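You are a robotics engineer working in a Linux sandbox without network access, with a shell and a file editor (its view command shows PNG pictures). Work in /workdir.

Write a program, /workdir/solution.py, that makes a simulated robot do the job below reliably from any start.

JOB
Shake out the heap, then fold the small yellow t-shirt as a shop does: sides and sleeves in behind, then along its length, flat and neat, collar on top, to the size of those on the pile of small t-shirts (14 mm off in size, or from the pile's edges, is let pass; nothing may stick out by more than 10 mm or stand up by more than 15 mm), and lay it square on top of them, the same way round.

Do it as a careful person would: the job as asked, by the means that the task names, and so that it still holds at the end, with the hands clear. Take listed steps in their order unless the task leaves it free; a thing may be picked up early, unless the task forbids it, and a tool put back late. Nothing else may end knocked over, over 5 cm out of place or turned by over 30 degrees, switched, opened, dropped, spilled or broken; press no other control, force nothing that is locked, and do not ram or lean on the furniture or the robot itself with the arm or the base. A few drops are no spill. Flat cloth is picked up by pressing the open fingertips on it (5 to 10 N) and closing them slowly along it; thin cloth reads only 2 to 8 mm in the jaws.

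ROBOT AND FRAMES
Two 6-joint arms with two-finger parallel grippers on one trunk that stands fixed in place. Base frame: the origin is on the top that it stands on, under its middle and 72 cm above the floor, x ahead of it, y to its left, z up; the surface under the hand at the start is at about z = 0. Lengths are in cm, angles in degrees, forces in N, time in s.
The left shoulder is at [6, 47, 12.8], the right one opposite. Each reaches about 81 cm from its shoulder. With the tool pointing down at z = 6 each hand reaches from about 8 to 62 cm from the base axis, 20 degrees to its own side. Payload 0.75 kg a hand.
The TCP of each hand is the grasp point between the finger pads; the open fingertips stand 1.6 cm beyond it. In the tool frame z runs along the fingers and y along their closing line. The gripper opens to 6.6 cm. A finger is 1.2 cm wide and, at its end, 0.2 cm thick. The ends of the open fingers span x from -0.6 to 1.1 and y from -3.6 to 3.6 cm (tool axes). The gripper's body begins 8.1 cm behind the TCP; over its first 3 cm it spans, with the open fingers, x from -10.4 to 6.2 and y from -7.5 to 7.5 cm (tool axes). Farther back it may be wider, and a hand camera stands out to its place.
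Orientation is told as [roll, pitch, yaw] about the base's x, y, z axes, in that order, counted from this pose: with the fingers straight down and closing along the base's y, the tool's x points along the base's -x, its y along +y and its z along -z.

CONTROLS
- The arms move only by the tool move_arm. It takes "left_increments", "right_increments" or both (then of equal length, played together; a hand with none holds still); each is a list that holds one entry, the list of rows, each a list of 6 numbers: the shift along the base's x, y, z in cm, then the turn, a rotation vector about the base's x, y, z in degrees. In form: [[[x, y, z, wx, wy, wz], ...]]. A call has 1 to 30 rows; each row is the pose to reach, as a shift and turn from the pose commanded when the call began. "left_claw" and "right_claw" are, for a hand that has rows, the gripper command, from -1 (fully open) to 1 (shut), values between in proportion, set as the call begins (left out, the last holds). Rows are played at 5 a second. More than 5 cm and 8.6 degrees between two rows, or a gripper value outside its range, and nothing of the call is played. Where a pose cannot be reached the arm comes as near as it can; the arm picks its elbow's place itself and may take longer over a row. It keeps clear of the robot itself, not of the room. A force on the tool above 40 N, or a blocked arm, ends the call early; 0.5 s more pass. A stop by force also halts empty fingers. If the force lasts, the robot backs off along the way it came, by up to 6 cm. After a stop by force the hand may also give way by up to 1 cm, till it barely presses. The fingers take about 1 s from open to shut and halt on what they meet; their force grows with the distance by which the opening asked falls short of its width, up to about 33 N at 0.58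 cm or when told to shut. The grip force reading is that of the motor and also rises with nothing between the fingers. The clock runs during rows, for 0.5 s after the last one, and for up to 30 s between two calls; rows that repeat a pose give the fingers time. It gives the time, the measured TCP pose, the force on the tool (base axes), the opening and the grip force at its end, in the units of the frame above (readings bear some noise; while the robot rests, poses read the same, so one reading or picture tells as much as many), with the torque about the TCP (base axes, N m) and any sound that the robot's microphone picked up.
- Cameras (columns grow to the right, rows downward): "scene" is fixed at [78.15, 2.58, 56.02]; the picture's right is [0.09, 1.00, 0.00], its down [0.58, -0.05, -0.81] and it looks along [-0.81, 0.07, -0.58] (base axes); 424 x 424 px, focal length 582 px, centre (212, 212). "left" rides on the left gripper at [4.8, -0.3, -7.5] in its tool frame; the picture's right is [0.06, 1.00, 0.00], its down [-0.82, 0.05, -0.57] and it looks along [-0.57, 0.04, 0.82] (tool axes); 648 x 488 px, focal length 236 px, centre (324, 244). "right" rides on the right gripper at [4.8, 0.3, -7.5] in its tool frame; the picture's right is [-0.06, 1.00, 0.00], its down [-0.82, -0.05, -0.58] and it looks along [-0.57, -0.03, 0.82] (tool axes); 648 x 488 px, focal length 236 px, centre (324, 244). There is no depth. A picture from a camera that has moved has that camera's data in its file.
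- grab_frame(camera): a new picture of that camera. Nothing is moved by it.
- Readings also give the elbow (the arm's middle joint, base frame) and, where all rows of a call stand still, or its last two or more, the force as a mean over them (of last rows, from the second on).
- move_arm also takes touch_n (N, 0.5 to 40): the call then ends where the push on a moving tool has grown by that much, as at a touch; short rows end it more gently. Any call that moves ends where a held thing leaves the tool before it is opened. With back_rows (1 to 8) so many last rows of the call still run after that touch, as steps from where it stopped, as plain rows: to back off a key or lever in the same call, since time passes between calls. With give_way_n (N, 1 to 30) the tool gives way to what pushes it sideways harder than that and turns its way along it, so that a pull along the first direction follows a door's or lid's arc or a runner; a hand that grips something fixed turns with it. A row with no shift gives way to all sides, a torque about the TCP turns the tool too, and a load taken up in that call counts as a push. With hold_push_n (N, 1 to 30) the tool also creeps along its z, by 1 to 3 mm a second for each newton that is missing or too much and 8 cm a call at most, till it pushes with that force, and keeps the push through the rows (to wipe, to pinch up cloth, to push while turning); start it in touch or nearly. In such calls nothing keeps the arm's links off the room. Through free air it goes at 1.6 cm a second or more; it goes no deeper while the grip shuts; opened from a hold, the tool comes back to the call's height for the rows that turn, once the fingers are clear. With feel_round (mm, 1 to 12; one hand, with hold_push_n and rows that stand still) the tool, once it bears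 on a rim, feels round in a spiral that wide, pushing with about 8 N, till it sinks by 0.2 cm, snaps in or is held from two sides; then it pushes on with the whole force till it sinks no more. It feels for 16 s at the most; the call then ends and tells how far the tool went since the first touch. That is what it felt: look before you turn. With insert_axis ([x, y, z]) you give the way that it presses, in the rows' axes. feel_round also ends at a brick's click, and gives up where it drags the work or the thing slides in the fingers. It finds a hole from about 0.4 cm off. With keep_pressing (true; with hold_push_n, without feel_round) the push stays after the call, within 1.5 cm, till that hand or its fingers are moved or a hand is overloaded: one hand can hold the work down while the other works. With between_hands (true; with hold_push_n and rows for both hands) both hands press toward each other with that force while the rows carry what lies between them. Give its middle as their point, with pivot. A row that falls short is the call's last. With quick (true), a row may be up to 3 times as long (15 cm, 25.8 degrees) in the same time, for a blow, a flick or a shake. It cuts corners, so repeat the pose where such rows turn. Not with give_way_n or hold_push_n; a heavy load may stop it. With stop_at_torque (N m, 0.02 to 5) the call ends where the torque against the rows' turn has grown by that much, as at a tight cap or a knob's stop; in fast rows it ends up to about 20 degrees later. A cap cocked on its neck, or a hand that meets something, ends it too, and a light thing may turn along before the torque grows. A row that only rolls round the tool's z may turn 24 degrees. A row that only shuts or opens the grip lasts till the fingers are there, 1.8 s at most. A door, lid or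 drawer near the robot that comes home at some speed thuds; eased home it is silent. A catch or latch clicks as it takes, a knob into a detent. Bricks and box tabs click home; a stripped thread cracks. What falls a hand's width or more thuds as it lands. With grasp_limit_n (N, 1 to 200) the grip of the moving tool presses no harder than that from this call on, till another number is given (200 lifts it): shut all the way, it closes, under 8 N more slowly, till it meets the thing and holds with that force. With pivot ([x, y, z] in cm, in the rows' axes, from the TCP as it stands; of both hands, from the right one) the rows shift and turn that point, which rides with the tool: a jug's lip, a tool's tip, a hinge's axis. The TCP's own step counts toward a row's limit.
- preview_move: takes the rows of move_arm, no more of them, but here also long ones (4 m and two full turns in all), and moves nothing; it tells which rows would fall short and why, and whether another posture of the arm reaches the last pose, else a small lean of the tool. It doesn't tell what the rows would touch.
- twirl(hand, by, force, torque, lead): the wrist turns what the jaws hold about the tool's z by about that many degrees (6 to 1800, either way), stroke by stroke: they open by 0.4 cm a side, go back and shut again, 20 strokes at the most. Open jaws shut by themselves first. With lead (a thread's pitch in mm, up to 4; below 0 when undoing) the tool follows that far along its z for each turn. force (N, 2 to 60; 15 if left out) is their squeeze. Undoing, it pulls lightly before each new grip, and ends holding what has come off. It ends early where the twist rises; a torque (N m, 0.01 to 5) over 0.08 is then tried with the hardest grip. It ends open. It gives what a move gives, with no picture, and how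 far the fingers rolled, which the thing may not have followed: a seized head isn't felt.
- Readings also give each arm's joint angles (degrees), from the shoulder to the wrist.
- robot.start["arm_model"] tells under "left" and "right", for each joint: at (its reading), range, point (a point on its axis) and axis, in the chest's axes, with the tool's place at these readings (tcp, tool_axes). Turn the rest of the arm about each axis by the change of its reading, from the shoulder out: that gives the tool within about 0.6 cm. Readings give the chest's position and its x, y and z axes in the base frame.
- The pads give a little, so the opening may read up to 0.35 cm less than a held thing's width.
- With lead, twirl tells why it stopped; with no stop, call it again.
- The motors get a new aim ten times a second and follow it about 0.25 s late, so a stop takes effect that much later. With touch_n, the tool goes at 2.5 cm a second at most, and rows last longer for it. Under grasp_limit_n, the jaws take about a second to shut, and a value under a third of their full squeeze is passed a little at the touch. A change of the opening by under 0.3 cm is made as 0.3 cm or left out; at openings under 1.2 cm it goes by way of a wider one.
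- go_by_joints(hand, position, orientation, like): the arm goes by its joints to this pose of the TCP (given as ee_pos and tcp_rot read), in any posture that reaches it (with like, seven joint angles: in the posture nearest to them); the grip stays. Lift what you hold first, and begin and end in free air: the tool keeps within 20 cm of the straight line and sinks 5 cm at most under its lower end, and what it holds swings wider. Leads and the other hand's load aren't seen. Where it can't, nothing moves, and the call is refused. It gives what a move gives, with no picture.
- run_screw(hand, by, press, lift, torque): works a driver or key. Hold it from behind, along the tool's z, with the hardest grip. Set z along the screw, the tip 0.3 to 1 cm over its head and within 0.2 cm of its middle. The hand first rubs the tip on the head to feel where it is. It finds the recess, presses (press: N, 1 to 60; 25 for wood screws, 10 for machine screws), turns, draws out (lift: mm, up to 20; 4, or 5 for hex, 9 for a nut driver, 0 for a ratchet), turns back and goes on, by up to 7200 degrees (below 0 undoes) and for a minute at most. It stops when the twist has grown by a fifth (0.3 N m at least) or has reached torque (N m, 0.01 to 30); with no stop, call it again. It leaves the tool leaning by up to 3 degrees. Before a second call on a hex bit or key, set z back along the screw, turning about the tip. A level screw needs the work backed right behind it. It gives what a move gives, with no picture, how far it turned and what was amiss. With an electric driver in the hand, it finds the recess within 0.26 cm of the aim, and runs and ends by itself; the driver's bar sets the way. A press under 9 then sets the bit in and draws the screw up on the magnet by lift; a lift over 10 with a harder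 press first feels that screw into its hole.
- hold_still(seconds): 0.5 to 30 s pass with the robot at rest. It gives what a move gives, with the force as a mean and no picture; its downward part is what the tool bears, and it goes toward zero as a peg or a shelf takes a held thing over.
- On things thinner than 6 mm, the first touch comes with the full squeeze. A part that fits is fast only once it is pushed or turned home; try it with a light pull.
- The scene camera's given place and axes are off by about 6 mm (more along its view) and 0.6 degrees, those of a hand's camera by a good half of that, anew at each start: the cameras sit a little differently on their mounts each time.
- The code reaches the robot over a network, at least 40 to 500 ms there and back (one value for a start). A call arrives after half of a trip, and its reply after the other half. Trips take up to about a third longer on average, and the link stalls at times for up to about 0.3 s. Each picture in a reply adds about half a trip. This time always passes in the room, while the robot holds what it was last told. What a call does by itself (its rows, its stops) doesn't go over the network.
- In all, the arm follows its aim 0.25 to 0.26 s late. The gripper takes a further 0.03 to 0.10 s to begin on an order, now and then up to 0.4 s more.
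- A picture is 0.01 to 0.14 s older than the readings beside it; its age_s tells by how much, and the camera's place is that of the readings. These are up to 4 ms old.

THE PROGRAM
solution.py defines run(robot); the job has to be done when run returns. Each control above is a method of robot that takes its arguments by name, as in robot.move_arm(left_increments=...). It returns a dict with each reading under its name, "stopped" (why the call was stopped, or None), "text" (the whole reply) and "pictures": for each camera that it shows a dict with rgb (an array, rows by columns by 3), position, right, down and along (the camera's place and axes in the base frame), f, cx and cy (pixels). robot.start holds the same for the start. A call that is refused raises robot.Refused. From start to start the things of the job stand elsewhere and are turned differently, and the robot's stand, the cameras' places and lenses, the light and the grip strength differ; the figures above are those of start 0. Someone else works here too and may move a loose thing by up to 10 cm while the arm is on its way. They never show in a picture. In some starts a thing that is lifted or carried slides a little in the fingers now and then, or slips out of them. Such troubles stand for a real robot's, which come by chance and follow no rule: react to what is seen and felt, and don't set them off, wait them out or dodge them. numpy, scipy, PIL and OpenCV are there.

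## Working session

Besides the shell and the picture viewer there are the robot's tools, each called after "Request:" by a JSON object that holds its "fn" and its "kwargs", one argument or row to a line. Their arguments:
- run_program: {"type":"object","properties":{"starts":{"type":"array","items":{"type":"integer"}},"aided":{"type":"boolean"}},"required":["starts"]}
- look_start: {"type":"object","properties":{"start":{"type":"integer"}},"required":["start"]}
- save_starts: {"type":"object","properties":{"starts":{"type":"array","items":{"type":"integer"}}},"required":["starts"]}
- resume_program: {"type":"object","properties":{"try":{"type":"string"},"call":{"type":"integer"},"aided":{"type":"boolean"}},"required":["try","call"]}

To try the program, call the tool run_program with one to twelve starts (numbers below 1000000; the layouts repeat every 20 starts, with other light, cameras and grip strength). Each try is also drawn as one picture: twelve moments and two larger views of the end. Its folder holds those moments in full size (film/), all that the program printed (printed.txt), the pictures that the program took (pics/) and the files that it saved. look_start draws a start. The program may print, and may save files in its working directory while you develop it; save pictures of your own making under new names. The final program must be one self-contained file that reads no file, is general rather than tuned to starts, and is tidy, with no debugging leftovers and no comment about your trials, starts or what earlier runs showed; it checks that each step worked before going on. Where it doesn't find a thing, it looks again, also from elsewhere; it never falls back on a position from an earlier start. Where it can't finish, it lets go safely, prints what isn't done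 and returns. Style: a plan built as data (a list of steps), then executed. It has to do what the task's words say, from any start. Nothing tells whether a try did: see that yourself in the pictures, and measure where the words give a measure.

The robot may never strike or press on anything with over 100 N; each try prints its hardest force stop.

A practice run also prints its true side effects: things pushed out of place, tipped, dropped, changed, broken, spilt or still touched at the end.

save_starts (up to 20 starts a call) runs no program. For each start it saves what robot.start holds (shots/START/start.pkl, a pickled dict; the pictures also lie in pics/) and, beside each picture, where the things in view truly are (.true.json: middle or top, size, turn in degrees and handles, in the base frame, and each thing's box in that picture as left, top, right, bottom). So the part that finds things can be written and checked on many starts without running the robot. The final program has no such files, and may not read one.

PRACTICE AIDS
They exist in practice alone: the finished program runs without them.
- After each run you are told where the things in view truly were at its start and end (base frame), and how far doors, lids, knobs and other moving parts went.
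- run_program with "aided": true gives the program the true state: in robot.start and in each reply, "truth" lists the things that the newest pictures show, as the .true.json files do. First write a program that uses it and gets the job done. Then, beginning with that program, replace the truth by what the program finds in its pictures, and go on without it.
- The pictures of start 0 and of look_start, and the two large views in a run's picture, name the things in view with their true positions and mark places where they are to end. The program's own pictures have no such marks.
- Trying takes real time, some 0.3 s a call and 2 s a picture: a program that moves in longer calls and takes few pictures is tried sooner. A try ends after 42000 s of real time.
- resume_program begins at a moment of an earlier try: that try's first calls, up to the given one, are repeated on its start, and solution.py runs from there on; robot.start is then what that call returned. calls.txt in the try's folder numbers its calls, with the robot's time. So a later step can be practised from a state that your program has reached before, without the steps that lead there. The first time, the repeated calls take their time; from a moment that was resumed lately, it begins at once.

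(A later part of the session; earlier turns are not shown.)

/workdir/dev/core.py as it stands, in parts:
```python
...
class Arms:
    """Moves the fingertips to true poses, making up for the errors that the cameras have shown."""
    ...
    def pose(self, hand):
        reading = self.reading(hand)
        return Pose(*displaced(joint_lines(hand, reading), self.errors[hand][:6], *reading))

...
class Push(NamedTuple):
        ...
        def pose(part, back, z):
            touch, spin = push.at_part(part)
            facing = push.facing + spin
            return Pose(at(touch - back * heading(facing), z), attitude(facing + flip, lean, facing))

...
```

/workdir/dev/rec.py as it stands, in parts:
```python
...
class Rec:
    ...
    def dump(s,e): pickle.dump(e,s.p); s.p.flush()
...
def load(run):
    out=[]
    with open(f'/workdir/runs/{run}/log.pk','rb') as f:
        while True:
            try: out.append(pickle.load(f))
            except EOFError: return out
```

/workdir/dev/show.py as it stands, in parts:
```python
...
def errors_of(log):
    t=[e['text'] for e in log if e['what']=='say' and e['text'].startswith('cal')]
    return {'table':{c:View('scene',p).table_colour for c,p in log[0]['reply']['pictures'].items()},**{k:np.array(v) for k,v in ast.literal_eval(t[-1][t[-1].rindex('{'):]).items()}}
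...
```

View /workdir/view/a.jpg

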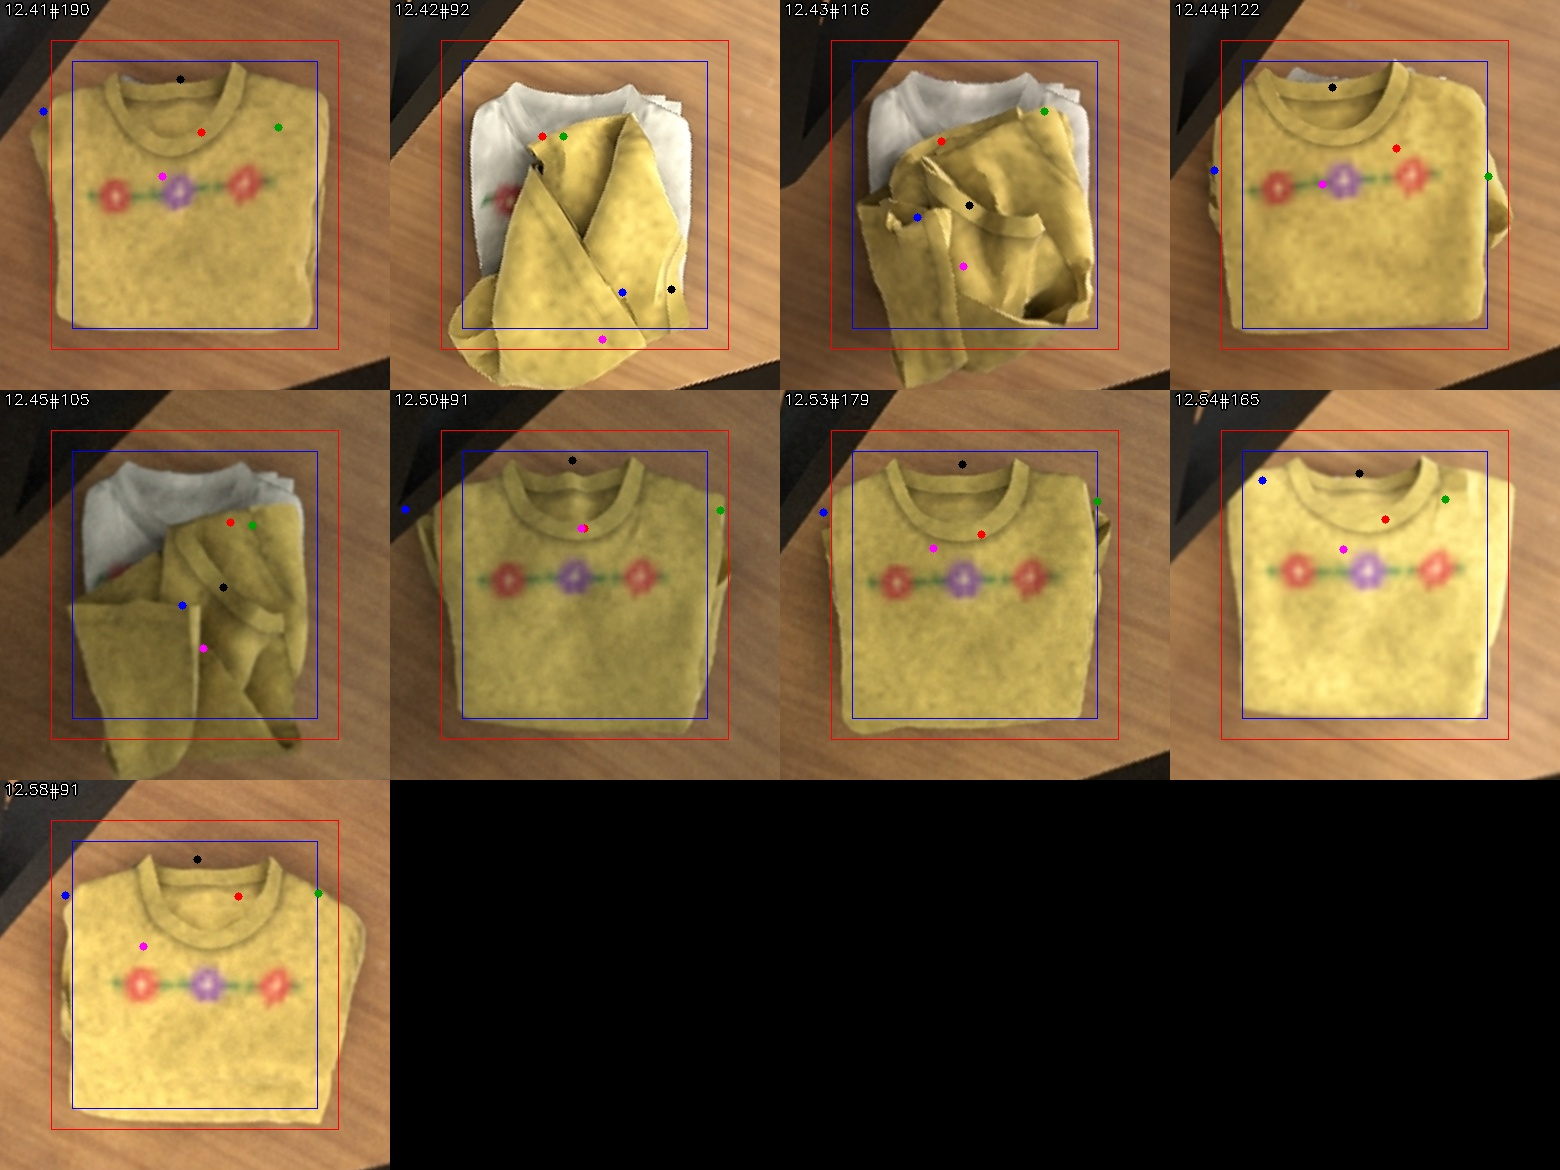

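```bash
cd /workdir/dev; export OMP_NUM_THREADS=1; python t29.py 013 | grep -v 'aim' | awk '/==/{print substr($0,1,75); k=0; next} {k++; if(k==3||k>=5) print}' | cut -c1-150
```

```text
== 013_start60 variant ({-1: (6.1, 5.4), 1: (6.7, 5.2)}, 1.4) [[-6.7, -6.8,
  # 96 span  7.1 z  0.9 dz -0.1 lean  31  31 yaw  -2  -3 gap 0.59 0.73 |   2.5  13.2 |  -0.7  12.8 |   0.1   7.2 |   4.6   8.4 |   0.4  14.3
  # 98 span 10.6 z 21.3 dz -0.4 lean  29   7 yaw   6   2 gap 0.53 0.66 |   5.9  14.5 |  -7.0  13.6 |  -1.2  12.7 |  -0.1  13.0 |   0.1  15.7
  #102 span 10.7 z 18.0 dz -0.4 lean  25   3 yaw   3  -0 gap 0.53 0.66 |   6.6  14.3 |  -7.6  13.4 |  -1.7  13.8 |   0.3  13.0 |   0.1  15.6
      setback fold the  row 11 steps farther than a row can; nothing moved
== 013_start61 variant ({-1: (6.1, 5.4), 1: (6.7, 5.2)}, 1.1) [[-6.9, -6.9,
  # 95 span  8.6 z  0.7 dz  0.2 lean  21  21 yaw  -2  -3 gap 0.72 0.61 |   2.9  13.2 |  -0.7  13.5 |   3.8   5.6 |   4.0   8.2 |  -1.3  14.4
  # 97 span 11.2 z 20.9 dz -0.1 lean  33  -0 yaw   2   1 gap 0.68 0.61 |   2.9  13.2 |  -7.7  14.8 |  -1.3  13.2 |   0.4  11.3 |  -2.3  14.7
  #101 span 11.2 z 17.7 dz -0.0 lean  29  -0 yaw  -1   0 gap 0.68 0.61 |   3.3  13.2 |  -8.0  13.6 |  -1.5  13.3 |   0.5  11.3 |  -2.2  14.8
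  #102 span 12.0 z  6.3 dz -0.3 lean  30   2 yaw  14   2 gap 0.68 0.61 |   4.7  10.5 |  -7.2  11.1 |  -0.6  11.7 |   1.7   8.9 |  -1.1  13.9
      box [[0.7, 2.6], [0.2, -0.2]] [np.float64(3.3), np.float64(2.6), np.float64(2.6), np.float64(0.7)] [6.5 7.1] t
== 013_start62 variant ({-1: (6.1, 5.4), 1: (6.7, 5.2)}, 1.7) [[-5.8, -6.1,
  # 84 span  4.6 z  0.9 dz -0.0 lean  31  41 yaw  -4  -5 gap 0.72 0.70 |   1.7  13.0 |   1.1  13.4 |   2.0   9.6 |  -1.2   8.8 |  -1.3  14.6
  # 86 span  8.3 z 21.2 dz -0.3 lean  36  14 yaw -17 -12 gap 0.66 0.68 |   5.6  14.6 |  -6.1  15.2 |  -0.3  14.8 |  -2.8  11.4 |  -2.5  14.4
  # 90 span  7.8 z 18.0 dz -0.5 lean  31  13 yaw  10   4 gap 0.65 0.65 |   6.0  15.0 |  -7.0  13.9 |   0.7  14.9 |  -1.8  12.0 |  -0.8  14.9
  # 91 span  8.6 z  6.2 dz  0.1 lean  28  13 yaw  13   2 gap 0.65 0.65 |   9.9  11.3 |  -5.6  12.3 |   2.7  15.0 |  -0.6  11.7 |   0.9  14.7
      box [[0.6, 0.4], [0.3, 0.7]] [np.float64(1.0), np.float64(0.7), np.float64(2.7), np.float64(1.4)] [6.3 7.7] to
== 013_start65 variant ({-1: (6.3, 4.8), 1: (6.9, 4.6)}, 1.1) [[-7.1, -7.0,
  # 97 span  8.6 z  0.6 dz  0.2 lean  22  21 yaw  -4  -5 gap 0.69 0.66 |   3.6  13.2 |  -0.6  13.6 |   4.9   7.5 |   5.7   8.5 |  -0.6  14.2
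  # 99 span 11.5 z 21.0 dz  0.3 lean  25   4 yaw   0   2 gap 0.66 0.63 |   5.3  13.4 |  -2.1  14.5 |   0.9  12.9 |   2.3  13.3 |  -1.0  15.3
  #103 span 11.4 z 17.7 dz  0.3 lean  20   8 yaw  -0   1 gap 0.66 0.63 |   5.4  13.4 |  -1.9  13.5 |   1.0  12.9 |   2.6  13.3 |  -0.8  15.3
  #104 span 12.0 z  5.8 dz -0.9 lean  30   4 yaw  17   7 gap 0.66 0.63 |   8.2   9.9 |   0.1  10.9 |   2.7  10.3 |   4.4   9.7 |   0.7  14.2
      box [[0.5, 1.7], [0.6, -0.5]] [np.float64(2.2), np.float64(1.7), np.float64(2.4), np.float64(0.4)] [6.8 7.2] t
== 013_start66 variant ({-1: (6.3, 4.8), 1: (6.9, 4.6)}, 1.4) [[-6.5, -7.4,
  #103 span  7.4 z  0.7 dz  0.4 lean  31  31 yaw  -6  -6 gap 0.59 0.53 |   2.7  12.8 |   1.2  13.1 |  -0.2   7.2 |   4.7   6.9 |  -0.6  14.3
  #105 span 11.1 z 21.3 dz -0.5 lean  29  14 yaw  -2   3 gap 0.55 0.49 |   2.2  13.7 |  -5.0  14.3 |  -3.7  12.8 |   3.6  13.0 |   0.2  16.0
  #109 span 11.1 z 17.6 dz -1.5 lean  29  14 yaw  -2   3 gap 0.55 0.49 |   2.1  13.7 |  -5.3  13.8 |  -3.9  12.5 |   3.3  13.1 |  -0.8  16.0
  #110 span 12.1 z  6.3 dz  0.9 lean  28   4 yaw   9  -5 gap 0.55 0.34 |   4.0   9.8 |  -4.6  10.7 |  -2.4  11.7 |   5.9  10.1 |   1.8  14.8
      box [[0.4, 1.6], [1.0, -0.6]] [np.float64(2.0), np.float64(1.6), np.float64(2.1), np.float64(0.9)] [7.2 8.1] t
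== 013_start67 variant ({-1: (6.0, 6.0), 1: (6.5, 5.8)}, 1.4) [[-6.8, -10.3
  #105 span  7.4 z  0.8 dz -0.0 lean  31  31 yaw  -1  -2 gap 0.72 0.72 |   3.8  11.6 |  -1.9  12.6 | -10.0   6.0 |  -2.0  10.2 |  -1.2  15.1
  #107 span 11.0 z 21.3 dz -0.5 lean  36  13 yaw   1   3 gap 0.68 0.64 |   6.4  13.6 |  -5.5  13.6 |  -4.6  14.3 |   1.6  13.7 |  -1.2  16.4
  #111 span 11.0 z 17.8 dz -0.1 lean  25   5 yaw  -3   4 gap 0.68 0.64 |   7.9  13.1 |  -6.0  13.7 |  -4.8  13.7 |   3.2  13.6 |  -0.9  16.4
  #112 span 11.5 z  5.9 dz -0.2 lean  25   4 yaw   7  -5 gap 0.70 0.64 |   8.0  10.5 |  -5.9  10.9 |  -4.2  11.7 |   5.0  13.2 |  -1.1  14.9
      box [[2.3, 0.1], [1.2, -0.6]] [np.float64(2.4), np.float64(2.3), np.float64(1.5), np.float64(1.3)] [6.2 7.6] t
== 013_start68 variant ({-1: (6.3, 4.8), 1: (6.9, 4.6)}, 1.7) [[-7.1, -6.7,
  #100 span  7.8 z  0.3 dz  0.7 lean  21  29 yaw  -8  -9 gap 0.65 0.46 |   4.3  13.1 |   1.7  13.3 |   2.3   8.8 |  -0.8   7.3 |  -1.8  15.0
  #102 span 10.1 z 21.0 dz -0.3 lean  33  -1 yaw   2   1 gap 0.46 0.42 |   2.1  13.6 |  -4.3  14.3 |  -1.3  13.1 |  -2.0  10.5 |  -2.8  15.9
  #106 span 10.1 z 17.6 dz  0.1 lean  30   4 yaw  -0   1 gap 0.46 0.42 |   2.7  13.5 |  -3.8  14.1 |  -0.8  13.2 |  -1.6  10.7 |  -2.1  16.1
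  #107 span 11.0 z  6.1 dz -0.6 lean  24  12 yaw  15  -2 gap 0.46 0.42 |   4.8   9.4 |  -3.0   9.4 |   0.9  11.6 |  -0.9  10.2 |  -1.0  15.4
      box [[-0.3, 1.8], [0.5, -0.7]] [np.float64(1.6), np.float64(1.8), np.float64(1.6), np.float64(1.9)] [7.2 9.1] 
== 013_start69 variant ({-1: (6.0, 6.0), 1: (6.5, 5.8)}, 1.1) [[-6.5, -7.9,
  # 90 span  7.7 z  0.9 dz  0.0 lean  32  31 yaw  -2  -3 gap 0.64 0.64 |   4.5  13.8 |  -1.5  13.6 |  -6.9   8.5 |   1.7   8.6 |   0.7  14.3
  # 92 span 11.9 z 22.0 dz -1.0 lean  27   6 yaw  23  19 gap 0.64 0.61 |   4.0  14.4 |  -8.0  13.8 |  -5.4  12.8 |   1.7  12.1 |  -0.1  15.0
  # 96 span 12.0 z 18.6 dz -0.2 lean  23  10 yaw  23  18 gap 0.64 0.61 |   5.0  14.2 |  -7.4  14.2 |  -4.8  13.1 |   2.5  12.1 |   0.8  15.0
  # 97 span 17.7 z  4.1 dz -1.3 lean  15  -3 yaw -19 -46 gap 0.00 0.55 |   5.8  10.0 |  -8.6  10.8 |  -6.2  11.8 |   1.5   9.7 |  -1.4  12.1
      setback fold the  stopped in row 23 (left hand): the held thing left the tool; the commanded pose is now the m
== 013_start70 variant ({-1: (6.0, 6.0), 1: (6.5, 5.8)}, 1.7) [[-7.2, -7.1,
  # 84 span  7.5 z  0.9 dz -0.3 lean  21  41 yaw  -5  -6 gap 0.80 0.70 |   4.9  13.5 |  -2.1  12.5 |   1.9   9.3 |  -0.9   8.0 |  -0.2  15.0
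  # 86 span 10.8 z 21.3 dz -0.4 lean  36  13 yaw   1   3 gap 0.77 0.63 |   6.3  14.7 |  -8.2  13.9 |  -3.1  14.9 |  -1.7  10.5 |   1.5  15.7
  # 90 span 10.9 z 17.8 dz -0.0 lean  24   4 yaw  -3   3 gap 0.77 0.63 |   7.8  13.9 |  -8.8  13.8 |  -3.4  13.7 |  -1.6  10.7 |   1.4  15.6
  # 91 span 11.2 z  6.1 dz -0.4 lean  30   1 yaw  11   2 gap 0.77 0.63 |  10.5  11.1 |  -9.0  12.3 |  -3.0  15.2 |  -1.2  10.7 |   2.4  15.3
      box [[0.9, 2.1], [0.2, 0.3]] [np.float64(3.0), np.float64(2.1), np.float64(1.2), np.float64(0.8)] [6.5 7.3] to
== 013_start71 variant ({-1: (6.1, 5.4), 1: (6.7, 5.2)}, 1.4) [[-7.0, -6.9,
  # 93 span  8.2 z  0.7 dz  0.1 lean  21  41 yaw  -2  -2 gap 0.63 0.42 |   5.1  13.2 |  -0.9  13.6 |   3.5   7.4 |   5.0   7.5 |   1.3  14.6
  # 95 span 10.5 z 21.3 dz -0.4 lean  36  14 yaw   2   2 gap 0.59 0.38 |   3.5  13.8 |  -8.2  14.7 |  -3.7  15.3 |   1.2  12.9 |   0.6  15.9
  # 99 span 10.7 z 17.9 dz -0.5 lean  27  10 yaw   3   1 gap 0.59 0.38 |   3.1  13.6 |  -9.8  14.2 |  -6.3  13.9 |   1.6  13.1 |   0.7  15.9
  #100 span 11.2 z  5.9 dz  0.2 lean  21   8 yaw  10  -1 gap 0.59 0.32 |   5.7   9.5 |  -8.7  11.5 |  -4.8  12.9 |   3.5  10.1 |   1.8  14.9
      box [[0.0, 3.9], [1.3, -1.1]] [np.float64(4.0), np.float64(3.9), np.float64(2.2), np.float64(1.0)] [6.7 7.7] t
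== 013_start77 variant ({-1: (6.3, 4.8), 1: (6.9, 4.6)}, 1.4) [[-6.6, -6.5,
  # 84 span  7.2 z  0.5 dz  0.3 lean  21  29 yaw  -3  -4 gap 0.66 0.73 |   1.2  12.6 |   1.7  13.3 |   0.1   8.4 |  -0.2   9.0 |  -0.7  14.7
  # 86 span  9.3 z 21.2 dz -0.6 lean  33  -0 yaw   4  -0 gap 0.63 0.73 |   1.0  13.5 |  -4.2  14.3 |  -0.6  14.0 |  -3.3  11.4 |  -2.2  15.0
  # 90 span  9.3 z 17.5 dz  0.4 lean  36  -1 yaw  -1  -1 gap 0.63 0.73 |   1.4  13.1 |  -3.6  13.4 |   0.1  13.4 |  -2.3  11.7 |  -1.2  15.2
  # 91 span 10.2 z  6.4 dz  0.0 lean  23  15 yaw  16  -8 gap 0.63 0.69 |   2.8  11.4 |  -3.4  11.7 |   1.0  12.0 |  -1.9  11.3 |  -0.9  14.8
      box [[0.0, 0.9], [0.7, -0.3]] [np.float64(0.9), np.float64(0.9), np.float64(1.1), np.float64(0.8)] [6.6 7.4] t
== 013_start78 variant ({-1: (6.0, 6.0), 1: (6.5, 5.8)}, 1.4) [[-7.3, -7.1,
  # 84 span  9.2 z  0.6 dz  0.3 lean  21  21 yaw  -3  -4 gap 0.79 0.68 |   3.6  13.9 |  -1.5  12.5 |  -2.1   9.6 |   2.5   8.2 |   1.3  14.7
  # 86 span 11.5 z 21.3 dz -0.3 lean  32  -0 yaw   1   2 gap 0.76 0.68 |   6.3  15.1 |  -5.4  13.0 |  -2.3  13.0 |  -1.2  11.0 |   0.3  15.2
  # 90 span 11.6 z 17.7 dz  0.4 lean  27  -0 yaw   1   2 gap 0.76 0.68 |   7.1  14.3 |  -5.2  13.3 |  -1.9  13.3 |  -0.5  11.0 |   1.2  15.1
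  # 91 span 12.2 z  6.2 dz -0.5 lean  24   3 yaw  14   2 gap 0.76 0.68 |  10.1  12.3 |  -4.1   9.4 |  -0.5  11.0 |   1.0   9.5 |   1.4  14.6
      box [[0.6, 1.1], [0.2, -0.1]] [np.float64(1.8), np.float64(1.1), np.float64(1.7), np.float64(1.6)] [6.7 8.3] t
```

```bash
cd /workdir/runs; for s in 013_start65 013_start69 012_start45; do echo == $s; grep -B12 -A3 'passed its limit' $s/trace.txt | grep -v shirt | cut -c1-260 | head -24; done
```

```text
== 013_start65
#78 fetch_pile/slide_pile/find_pile/look_from/look {'camera': 'right'} t=None real=2197
  >> pile [ 24.7 -20.1] 32 [([24.3, -20.2], 32), ([24.7, -20.0], 30)]
#79 fetch_pile/slide_pile/park {'quick': True, 'left_claw': -1.0, 'right_claw': -1.0} t=143.2 real=2205
      left 8 [26.88, 28.64, 43.04] [-1.1, -15.1, -91.4] F [1.4, -0.8, -0.5] gap 6.6 0.1
      right 8 [26.78, -20.6, 41.2] [3.7, -15.6, 91.9] F [2.6, 1.3, -1.3] gap 6.6 0.0
  >> push right [ 28. -18.] 27 risk 0.32
#80 fetch_pile/slide_pile/go {'quick': True, 'right_claw': -1.0} t=145.8 real=2213
      right 7 [14.05, -27.7, 5.56] [0.3, -18.8, 28.8] F [-1.0, 0.1, 5.7] gap 6.6 0.0
#81 fetch_pile/slide_pile/go {} t=147.8 real=2219
      right 9 [15.82, -26.18, 1.75] [-1.2, -19.0, 31.4] F [-0.5, -2.8, 9.1] gap 6.44 0.0
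      !! stopped in row 6 (right hand): the force on the tool passed its limit at 52 N (the readings are from after the stop); the commanded pose is now the measured one ['stops so far: 1, the hardest at 52 N', 'stopped in row 6 (right hand): the force on the 
  >> setback slide the stopped in row 6 (right hand): the force on the tool passed its limit at 52 N (the readings are from after the stop); the commanded pose is now the measured one
#82 fetch_pile/find_pile/park {'quick': True, 'left_claw': -1.0, 'right_claw': -1.0} t=150.0 real=2226
      left 6 [26.87, 28.65, 43.04] [-1.1, -15.1, -91.5] F [3.7, -1.5, 7.2] gap 6.6 0.1
      right 6 [26.59, -20.42, 42.4] [4.1, -17.0, 91.3] F [-7.4, -6.6, -13.1] gap 6.6 0.1
== 013_start69
#71 fetch_pile/find_pile/look_from/look {'camera': 'right'} t=None real=2002
  >> pile [ 31.3 -25.1] -37 [([31.1, -24.8], -37), ([31.2, -25.2], -38)]
#72 fetch_pile/slide_pile/park {'quick': True, 'left_claw': -1.0, 'right_claw': -1.0} t=108.5 real=2009
      left 8 [26.97, 28.87, 42.87] [-2.1, -12.6, -87.1] F [-2.0, 1.7, -4.7] gap 6.61 0.0
      right 8 [26.98, -20.21, 41.13] [3.4, -15.3, 88.7] F [2.2, 3.2, -0.7] gap 6.61 0.0
  >> push right [ 31. -15.] 3 risk 0.99
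#73 fetch_pile/slide_pile/go {'quick': True, 'right_claw': -1.0} t=110.8 real=2017
      right 7 [27.53, -36.29, 6.24] [2.3, -23.1, 49.5] F [-0.4, 0.3, 5.4] gap 6.61 0.0
#74 fetch_pile/slide_pile/go {} t=112.4 real=2022
      right 15 [28.52, -35.19, 2.07] [1.9, -22.4, 49.1] F [6.7, 2.5, -1.3] gap 6.58 0.1
      !! stopped in row 5 (right hand): the force on the tool passed its limit at 40 N (the readings are from after the stop); the commanded pose is now the measured one ['stops so far: 1, the hardest at 40 N', 'stopped in row 5 (right hand): the force on the 
  >> setback slide the stopped in row 5 (right hand): the force on the tool passed its limit at 40 N (the readings are from after the stop); the commanded pose is now the measured one
#75 fetch_pile/find_pile/park {'quick': True, 'left_claw': -1.0, 'right_claw': -1.0} t=114.4 real=2031
      left 6 [26.98, 28.87, 42.87] [-2.1, -12.6, -87.1] F [-0.5, -0.8, 0.4] gap 6.61 0.1
      right 6 [27.06, -20.24, 42.82] [1.4, -17.0, 89.3] F [-7.4, -6.9, -12.7] gap 6.61 0.1
== 012_start45
#74 fetch_pile/slide_pile/find_pile/look_from/look {'camera': 'right'} t=None real=1829
  >> pile [ 24.8 -20.8] 33 [([24.4, -21.0], 32), ([24.8, -21.0], 31)]
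#75 fetch_pile/slide_pile/park {'quick': True, 'left_claw': -1.0, 'right_claw': -1.0} t=120.4 real=1839
      left 8 [26.9, 28.89, 43.26] [-0.4, -14.6, -91.4] F [-1.5, 2.6, -2.5] gap 6.6 0.0
      right 8 [27.0, -20.81, 40.96] [3.5, -15.6, 92.5] F [0.6, 0.3, -4.3] gap 6.55 0.1
  >> push right [ 29. -18.] 23 risk 0.49
#76 fetch_pile/slide_pile/go {'quick': True, 'right_claw': -1.0} t=122.8 real=1848
      right 7 [14.05, -28.33, 5.37] [0.4, -18.6, 30.0] F [-0.9, 1.6, 4.7] gap 6.55 0.0
#77 fetch_pile/slide_pile/go {} t=124.4 real=1855
      right 9 [15.95, -27.38, 1.75] [-0.6, -18.9, 30.4] F [-0.3, -1.5, 5.1] gap 6.45 0.0
      !! stopped in row 6 (right hand): the force on the tool passed its limit at 40 N (the readings are from after the stop); the commanded pose is now the measured one ['stops so far: 1, the hardest at 40 N', 'stopped in row 6 (right hand): the force on the 
  >> setback slide the stopped in row 6 (right hand): the force on the tool passed its limit at 40 N (the readings are from after the stop); the commanded pose is now the measured one
#78 fetch_pile/find_pile/park {'quick': True, 'left_claw': -1.0, 'right_claw': -1.0} t=126.4 real=1863
      left 6 [26.89, 28.88, 43.25] [-0.4, -14.5, -91.4] F [0.1, -0.8, 0.5] gap 6.6 0.1
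      right 6 [26.78, -20.83, 42.6] [3.8, -17.0, 91.2] F [-8.3, -5.2, -14.1] gap 6.55 0.1
```

```bash
cd /workdir/dev; export OMP_NUM_THREADS=1; cat > lite.py <<'EOF'
"""logs without pictures, cached"""
from show import *
import os
def lite(run):
    f=f'/workdir/dev/set/{run}.lite'
    if not os.path.exists(f):
        log=load(run); err=errors_of(log); T={}
        for e in log:
            r=e.get('reply') or {}
            r.pop('pictures',None)
            for t in r.get('truth') or []: T[t['name']]=t
            e['things']=dict(T)
        pickle.dump((log,err),open(f,'wb'))
    return pickle.load(open(f,'rb'))
def runs(*pats): return [d.split('/')[-1] for p in pats for d in sorted(glob.glob('/workdir/runs/'+p+'*'))]
def arms(e,err):
    A=Arms.__new__(Arms); A.errors=err; A.state=e['last']; return A
EOF
cat > t30.py <<'EOF'
from lite import *
for run in runs(*sys.argv[1:]):
    log,err=lite(run)
    for i,e in enumerate(log):
        if e['what']=='say' and e['text'].startswith('push'):
            h=e['text'].split()[1]; a,b=log[i+1],log[i+2]
            if b['what']!='move_arm': continue
            p,q=arms(a,err).pose(h),arms(b,err).pose(h)
            print(run,e['text'][:40].ljust(40),'hover',np.round(p.tip,1),'end',np.round(q.tip,1),'rollz %.1f'%(3.6*abs(q.rot[2,1])),'F',b['reply'][h+'_ft_force'],'STOP' if b['reply']['stopped'] else '')
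EOF
python t30.py 012 013
```

```text
012_start40 push right [ 30. -16.] 14 risk 0.8       hover [ 27.6 -38.4   4.7] end [ 33.9 -24.3   0.5] rollz 0.0 F [-6.6, -3.0, 1.4] 
012_start40 push right [ 30.  -26.9] -21 risk 0.94   hover [27.1 -5.7  4.2] end [ 33.8 -19.1   0.5] rollz 0.0 F [8.8, 9.5, -0.3] 
012_start41 push right [ 29. -19.] 19 risk 0.38      hover [ 24.9 -52.7   4.7] end [ 31.5 -27.6   0.6] rollz 0.1 F [-7.8, -4.4, 0.6] 
012_start41 push right [ 27.9 -41.8] -16 risk 0.43   hover [25.6 -9.6  4.8] end [ 31.7 -33.7   0.5] rollz 0.0 F [8.4, 6.7, -2.6] 
012_start42 push right [ 29. -19.] 19 risk 0.23      hover [ 35.5 -52.1   4.7] end [ 30.8 -27.8   0.5] rollz 0.1 F [-6.3, -4.2, 2.3] 
012_start42 push right [ 33.4 -40.9] 14 risk 0.97    hover [18.1 -8.3  4.9] end [ 35.  -31.4   0.5] rollz 0.1 F [7.3, 9.1, -2.1] 
012_start42 push right [ 33.4 -40.9] 14 risk 1.8     hover [ 38.6 -22.7   3.9] end [ 41.7 -35.5   0.3] rollz 0.1 F [14.8, 5.5, -2.4] 
012_start43 push right [ 30. -18.] 17 risk 0.49      hover [ 25.8 -43.    4.8] end [ 31.8 -27.1   0.4] rollz 0.0 F [-6.9, -3.0, 0.0] 
012_start43 push right [ 28.4 -32.3] -8 risk 0.53    hover [26.8 -9.8  5.1] end [ 31.1 -23.7   0.3] rollz 0.0 F [7.3, 9.2, -2.2] 
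012_start44 push right [ 30. -17.] 12 risk 0.55      hover [ 27.7 -58.8   4.7] end [ 29.5 -26.2   0.6] rollz 0.0 F [-6.0, -4.1, 2.5] 
012_start44 push right [ 29. -18.] 19 risk 0.4       hover [ 12.2 -21.    4. ] end [ 19.8 -20.    0.7] rollz 0.0 F [-0.9, -0.5, 2.8] 
012_start44 push right [ 28.1 -47.4] 7 risk 0.66     hover [26.3 -6.4  5. ] end [ 29.5 -38.3   0.9] rollz 0.0 F [7.6, 5.2, -3.3] 
012_start45 push right [ 27. -19.] 28 risk 0.73      hover [ 32.7 -39.7   4.7] end [ 28.8 -28.2   0.7] rollz 0.0 F [8.6, 1.9, -1.5] 
012_start45 push right [ 29. -18.] 23 risk 0.49      hover [ 14.9 -27.2   4.2] end [ 16.5 -26.2   0.5] rollz 0.1 F [-0.3, -1.5, 5.1] STOP
012_start45 push right [ 29. -18.] 23 risk 0.54      hover [ 15.  -26.4   5.4] end [ 19.8 -22.    0.5] rollz 0.0 F [-3.3, -7.9, 0.1] 
012_start45 push right [ 29.3 -28.7] 33 risk 1.09    hover [26.  -8.2  5.2] end [ 27.6 -19.1   0.4] rollz 0.1 F [4.4, 10.3, -2.8] 
012_start45 push right [ 28.3 -28.7] 33 risk 0.59    hover [ 41.2 -18.    4. ] end [ 34.7 -21.1   0. ] rollz 0.0 F [10.9, 9.4, -3.1] 
012_start48 push right [ 30. -17.] 12 risk 0.46      hover [ 31.5 -51.9   4.6] end [ 30.1 -26.2   0.7] rollz 0.0 F [-4.9, -4.2, 3.1] 
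012_start48 push right [ 29. -18.] 22 risk 0.52      hover [ 15.  -20.7   4. ] end [ 19.6 -20.7   0.6] rollz 0.0 F [0.4, 7.1, -1.6] 
012_start49 push right [ 31. -17.] 8 risk 1.41       hover [ 27.9 -36.5   4.9] end [ 35.8 -25.2   0.5] rollz 0.0 F [-6.1, -3.4, 3.2] 
012_start49 push right [ 30. -17.] 13 risk 0.69      hover [ 44.9 -14.2   3.1] end [ 39.8 -14.    0.3] rollz 0.1 F [13.2, 9.7, 0.0] 
012_start49 push right [ 31.3 -25. ] -37 risk 1.52   hover [29.3 -7.3  3.6] end [ 36.7 -17.8   0.2] rollz 0.0 F [10.9, 13.1, -1.4] 
012_start50 push right [ 29. -18.] 26 risk 0.33      hover [ 40.6 -42.8   4.2] end [ 31.8 -26.7   0.7] rollz 0.1 F [9.5, 2.7, -3.1] 
012_start50 push right [ 35.5 -32.9] 36 risk 0.19    hover [ 23.2 -10.6   5.1] end [ 30.7 -25.2   0.5] rollz 0.0 F [2.6, 6.3, -0.7] 
012_start53 push right [ 29. -19.] 19 risk 0.45      hover [ 36.  -53.7   4.6] end [ 33.2 -27.3   0.4] rollz 0.0 F [-7.2, -3.7, 3.1] 
012_start53 push right [ 35.8 -42.2] -6 risk 0.29    hover [30.7 -8.3  4.1] end [ 37.4 -33.7   0.5] rollz 0.1 F [10.0, 7.5, -2.8] 
012_start54 push right [ 29. -18.] 22 risk 0.06      hover [ 39.5 -52.6   4.5] end [ 31.8 -26.4   0.5] rollz 0.0 F [0.2, -2.0, 0.8] 
012_start54 push right [ 36.5 -41.6] 17 risk 0.11    hover [25.1 -9.2  5. ] end [ 34.4 -33.    0.6] rollz 0.0 F [6.6, 6.9, -3.4] 
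012_start58 push right [ 29. -18.] 20 risk 0.48      hover [ 36.2 -43.4   5.2] end [ 34.  -26.    0.3] rollz 0.0 F [-7.7, -3.5, 3.3] 
012_start58 push right [ 34.5 -32.4] 0 risk 0.37     hover [29.5 -7.5  5. ] end [ 35.4 -23.7   0.4] rollz 0.0 F [8.7, 10.4, -3.2] 
013_start60 push right [ 31. -15.] 9 risk 0.63       hover [ 27.  -38.3   4.8] end [ 33.4 -23.6   0.4] rollz 0.0 F [-7.4, -3.8, 0.7] 
013_start60 push right [ 30.  -26.9] -21 risk 0.74   hover [31.7 -5.2  4.2] end [ 34.9 -19.6   0.1] rollz 0.0 F [9.0, 8.7, -3.3] 
013_start61 push right [ 29. -19.] 19 risk 0.39      hover [ 25.  -52.3   4.6] end [ 31.8 -27.9   0.8] rollz 0.0 F [-7.6, -3.6, 0.7] 
013_start61 push right [ 27.9 -41.6] -16 risk 0.47   hover [23.9 -9.9  4.8] end [ 31.6 -33.6   0.6] rollz 0.0 F [9.1, 6.9, -4.1] 
013_start61 push right [ 29. -18.] 23 risk 0.5       hover [ 24.7 -51.3   4.5] end [ 32.6 -26.    0.6] rollz 0.0 F [-9.2, -3.5, 0.6] 
013_start62 push right [ 29. -19.] 19 risk 0.24      hover [ 35.3 -52.1   4.5] end [ 30.9 -27.8   0.8] rollz 0.1 F [-7.2, -4.0, 2.1] 
013_start62 push right [ 33.4 -41. ] 14 risk 0.13    hover [23.1 -9.7  4.8] end [ 31.7 -32.2   0.6] rollz 0.1 F [7.0, 7.8, -3.9] 
013_start65 push right [ 28. -18.] 27 risk 0.99      hover [ 31.8 -40.6   4.4] end [ 28.2 -27.6   0.8] rollz 0.1 F [-3.9, -2.6, 0.1] 
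013_start65 push right [ 28. -18.] 27 risk 0.32      hover [ 14.9 -26.5   4.5] end [ 16.4 -24.9   0.6] rollz 0.1 F [-0.5, -2.8, 9.1] STOP
013_start65 push right [ 28. -18.] 29 risk 0.41      hover [ 15.3 -25.3   5.4] end [ 18.8 -22.2   0.7] rollz 0.0 F [-2.3, -6.5, -1.0] 
013_start65 push right [ 29.3 -28.9] 32 risk 0.85    hover [22.9 -7.3  4.5] end [ 27.1 -20.3   0.5] rollz 0.1 F [4.2, 10.0, -2.3] 
013_start66 push right [ 28. -18.] 27 risk 0.85      hover [ 33.3 -42.7   4.5] end [ 28.6 -27.3   0.6] rollz 0.1 F [-5.3, -3.3, 0.8] 
013_start66 push right [ 28. -18.] 27 risk 0.35      hover [ 14.7 -25.9   4. ] end [ 19.4 -22.6   0.7] rollz 0.0 F [-2.7, -7.5, -0.8] 
013_start66 push right [ 30.3 -31.2] 32 risk 0.71    hover [23.5 -7.7  4.7] end [ 27.3 -22.8   0.3] rollz 0.0 F [4.3, 10.2, -3.0] 
013_start66 push right [ 29.3 -31.2] 32 risk 0.52    hover [ 42.  -21.4   3.8] end [ 35.6 -24.    0.1] rollz 0.0 F [11.1, 8.9, -3.1] 
013_start67 push right [ 29. -19.] 18 risk 1.2       hover [ 24.8 -52.4   4.7] end [ 27.9 -28.9   0.6] rollz 0.0 F [-5.0, -4.2, 1.2] 
013_start67 push right [ 28. -18.] 29 risk 0.17      hover [ 10.  -27.7   4. ] end [ 19.8 -24.1   0.6] rollz 0.0 F [-3.1, -6.6, 1.9] 
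013_start67 push right [ 25.4 -40.4] 18 risk 1.21    hover [25.2 -7.7  4.4] end [ 26.5 -30.8   1.1] rollz 0.0 F [5.2, 7.9, -2.9] 
013_start67 push right [ 25.4 -40.4] 18 risk 0.44    hover [ 44.  -31.9   4.2] end [ 33.7 -35.7   0.6] rollz 0.0 F [9.7, 4.6, -3.5] 
013_start68 push right [ 29. -18.] 22 risk 0.53      hover [ 31.7 -51.9   4.7] end [ 30.3 -27.2   0.6] rollz 0.0 F [-5.3, -3.8, 3.0] 
013_start68 push right [ 29. -19.] 20 risk 0.51      hover [ 15.1 -24.1   3.9] end [ 19.6 -21.5   0.6] rollz 0.0 F [-2.1, -6.3, 0.3] 
013_start68 push right [ 30.8 -40.8] 12 risk 0.46    hover [26.  -8.6  4.9] end [ 30.7 -31.7   0.5] rollz 0.0 F [6.2, 7.2, -3.7] 
013_start69 push right [ 31. -15.] 3 risk 0.99       hover [ 27.8 -36.2   4.7] end [ 28.8 -34.9   0.5] rollz 0.0 F [6.7, 2.5, -1.3] STOP
013_start69 push right [ 31. -15.] 4 risk 1.0        hover [ 27.8 -36.7   5.2] end [ 35.  -23.5   0.7] rollz 0.0 F [-7.3, -4.6, 1.6] 
013_start70 push right [ 29. -18.] 26 risk 0.35      hover [ 40.8 -43.    4.7] end [ 31.6 -26.6   0.4] rollz 0.0 F [9.0, 3.2, -0.6] 
013_start70 push right [ 35.4 -33. ] 36 risk 0.16    hover [ 22.  -10.    4.7] end [ 30.4 -25.7   0.5] rollz 0.1 F [5.6, 9.7, -1.7] 
013_start71 push right [ 33. -16.] 15 risk 0.5       hover [ 38.  -41.7   4.5] end [ 37.3 -24.3   0.7] rollz 0.0 F [-7.9, -3.7, 1.3] 
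013_start71 push right [ 37.1 -30.4] -5 risk 0.42    hover [32.4 -5.2  4.3] end [ 38.2 -21.9   0.2] rollz 0.1 F [9.6, 9.1, -1.7] 
013_start71 push right [ 34. -15.] 14 risk 0.49      hover [ 37.3 -41.2   4.6] end [ 38.  -22.9   0.7] rollz 0.0 F [-9.0, -4.0, 0.6] 
013_start77 push right [ 34. -14.] 8 risk 0.86       hover [ 33.  -37.5   4.9] end [ 39.4 -23.1   0.4] rollz 0.0 F [-5.9, -6.1, 5.2] 
013_start77 push right [ 35.6 -25.7] -32 risk 0.96   hover [35.1 -4.7  5.3] end [ 40.3 -18.5   0. ] rollz 0.0 F [8.8, 8.4, -1.8] 
013_start78 push right [ 29. -18.] 20 risk 0.49      hover [ 36.8 -43.5   4.7] end [ 33.8 -25.8   0.4] rollz 0.0 F [-7.0, -4.3, 1.4] 
013_start78 push right [ 34.6 -32.2] 0 risk 0.42     hover [28.  -7.   4.6] end [ 35.6 -23.4   0.4] rollz 0.1 F [8.2, 8.3, -1.2] 
```

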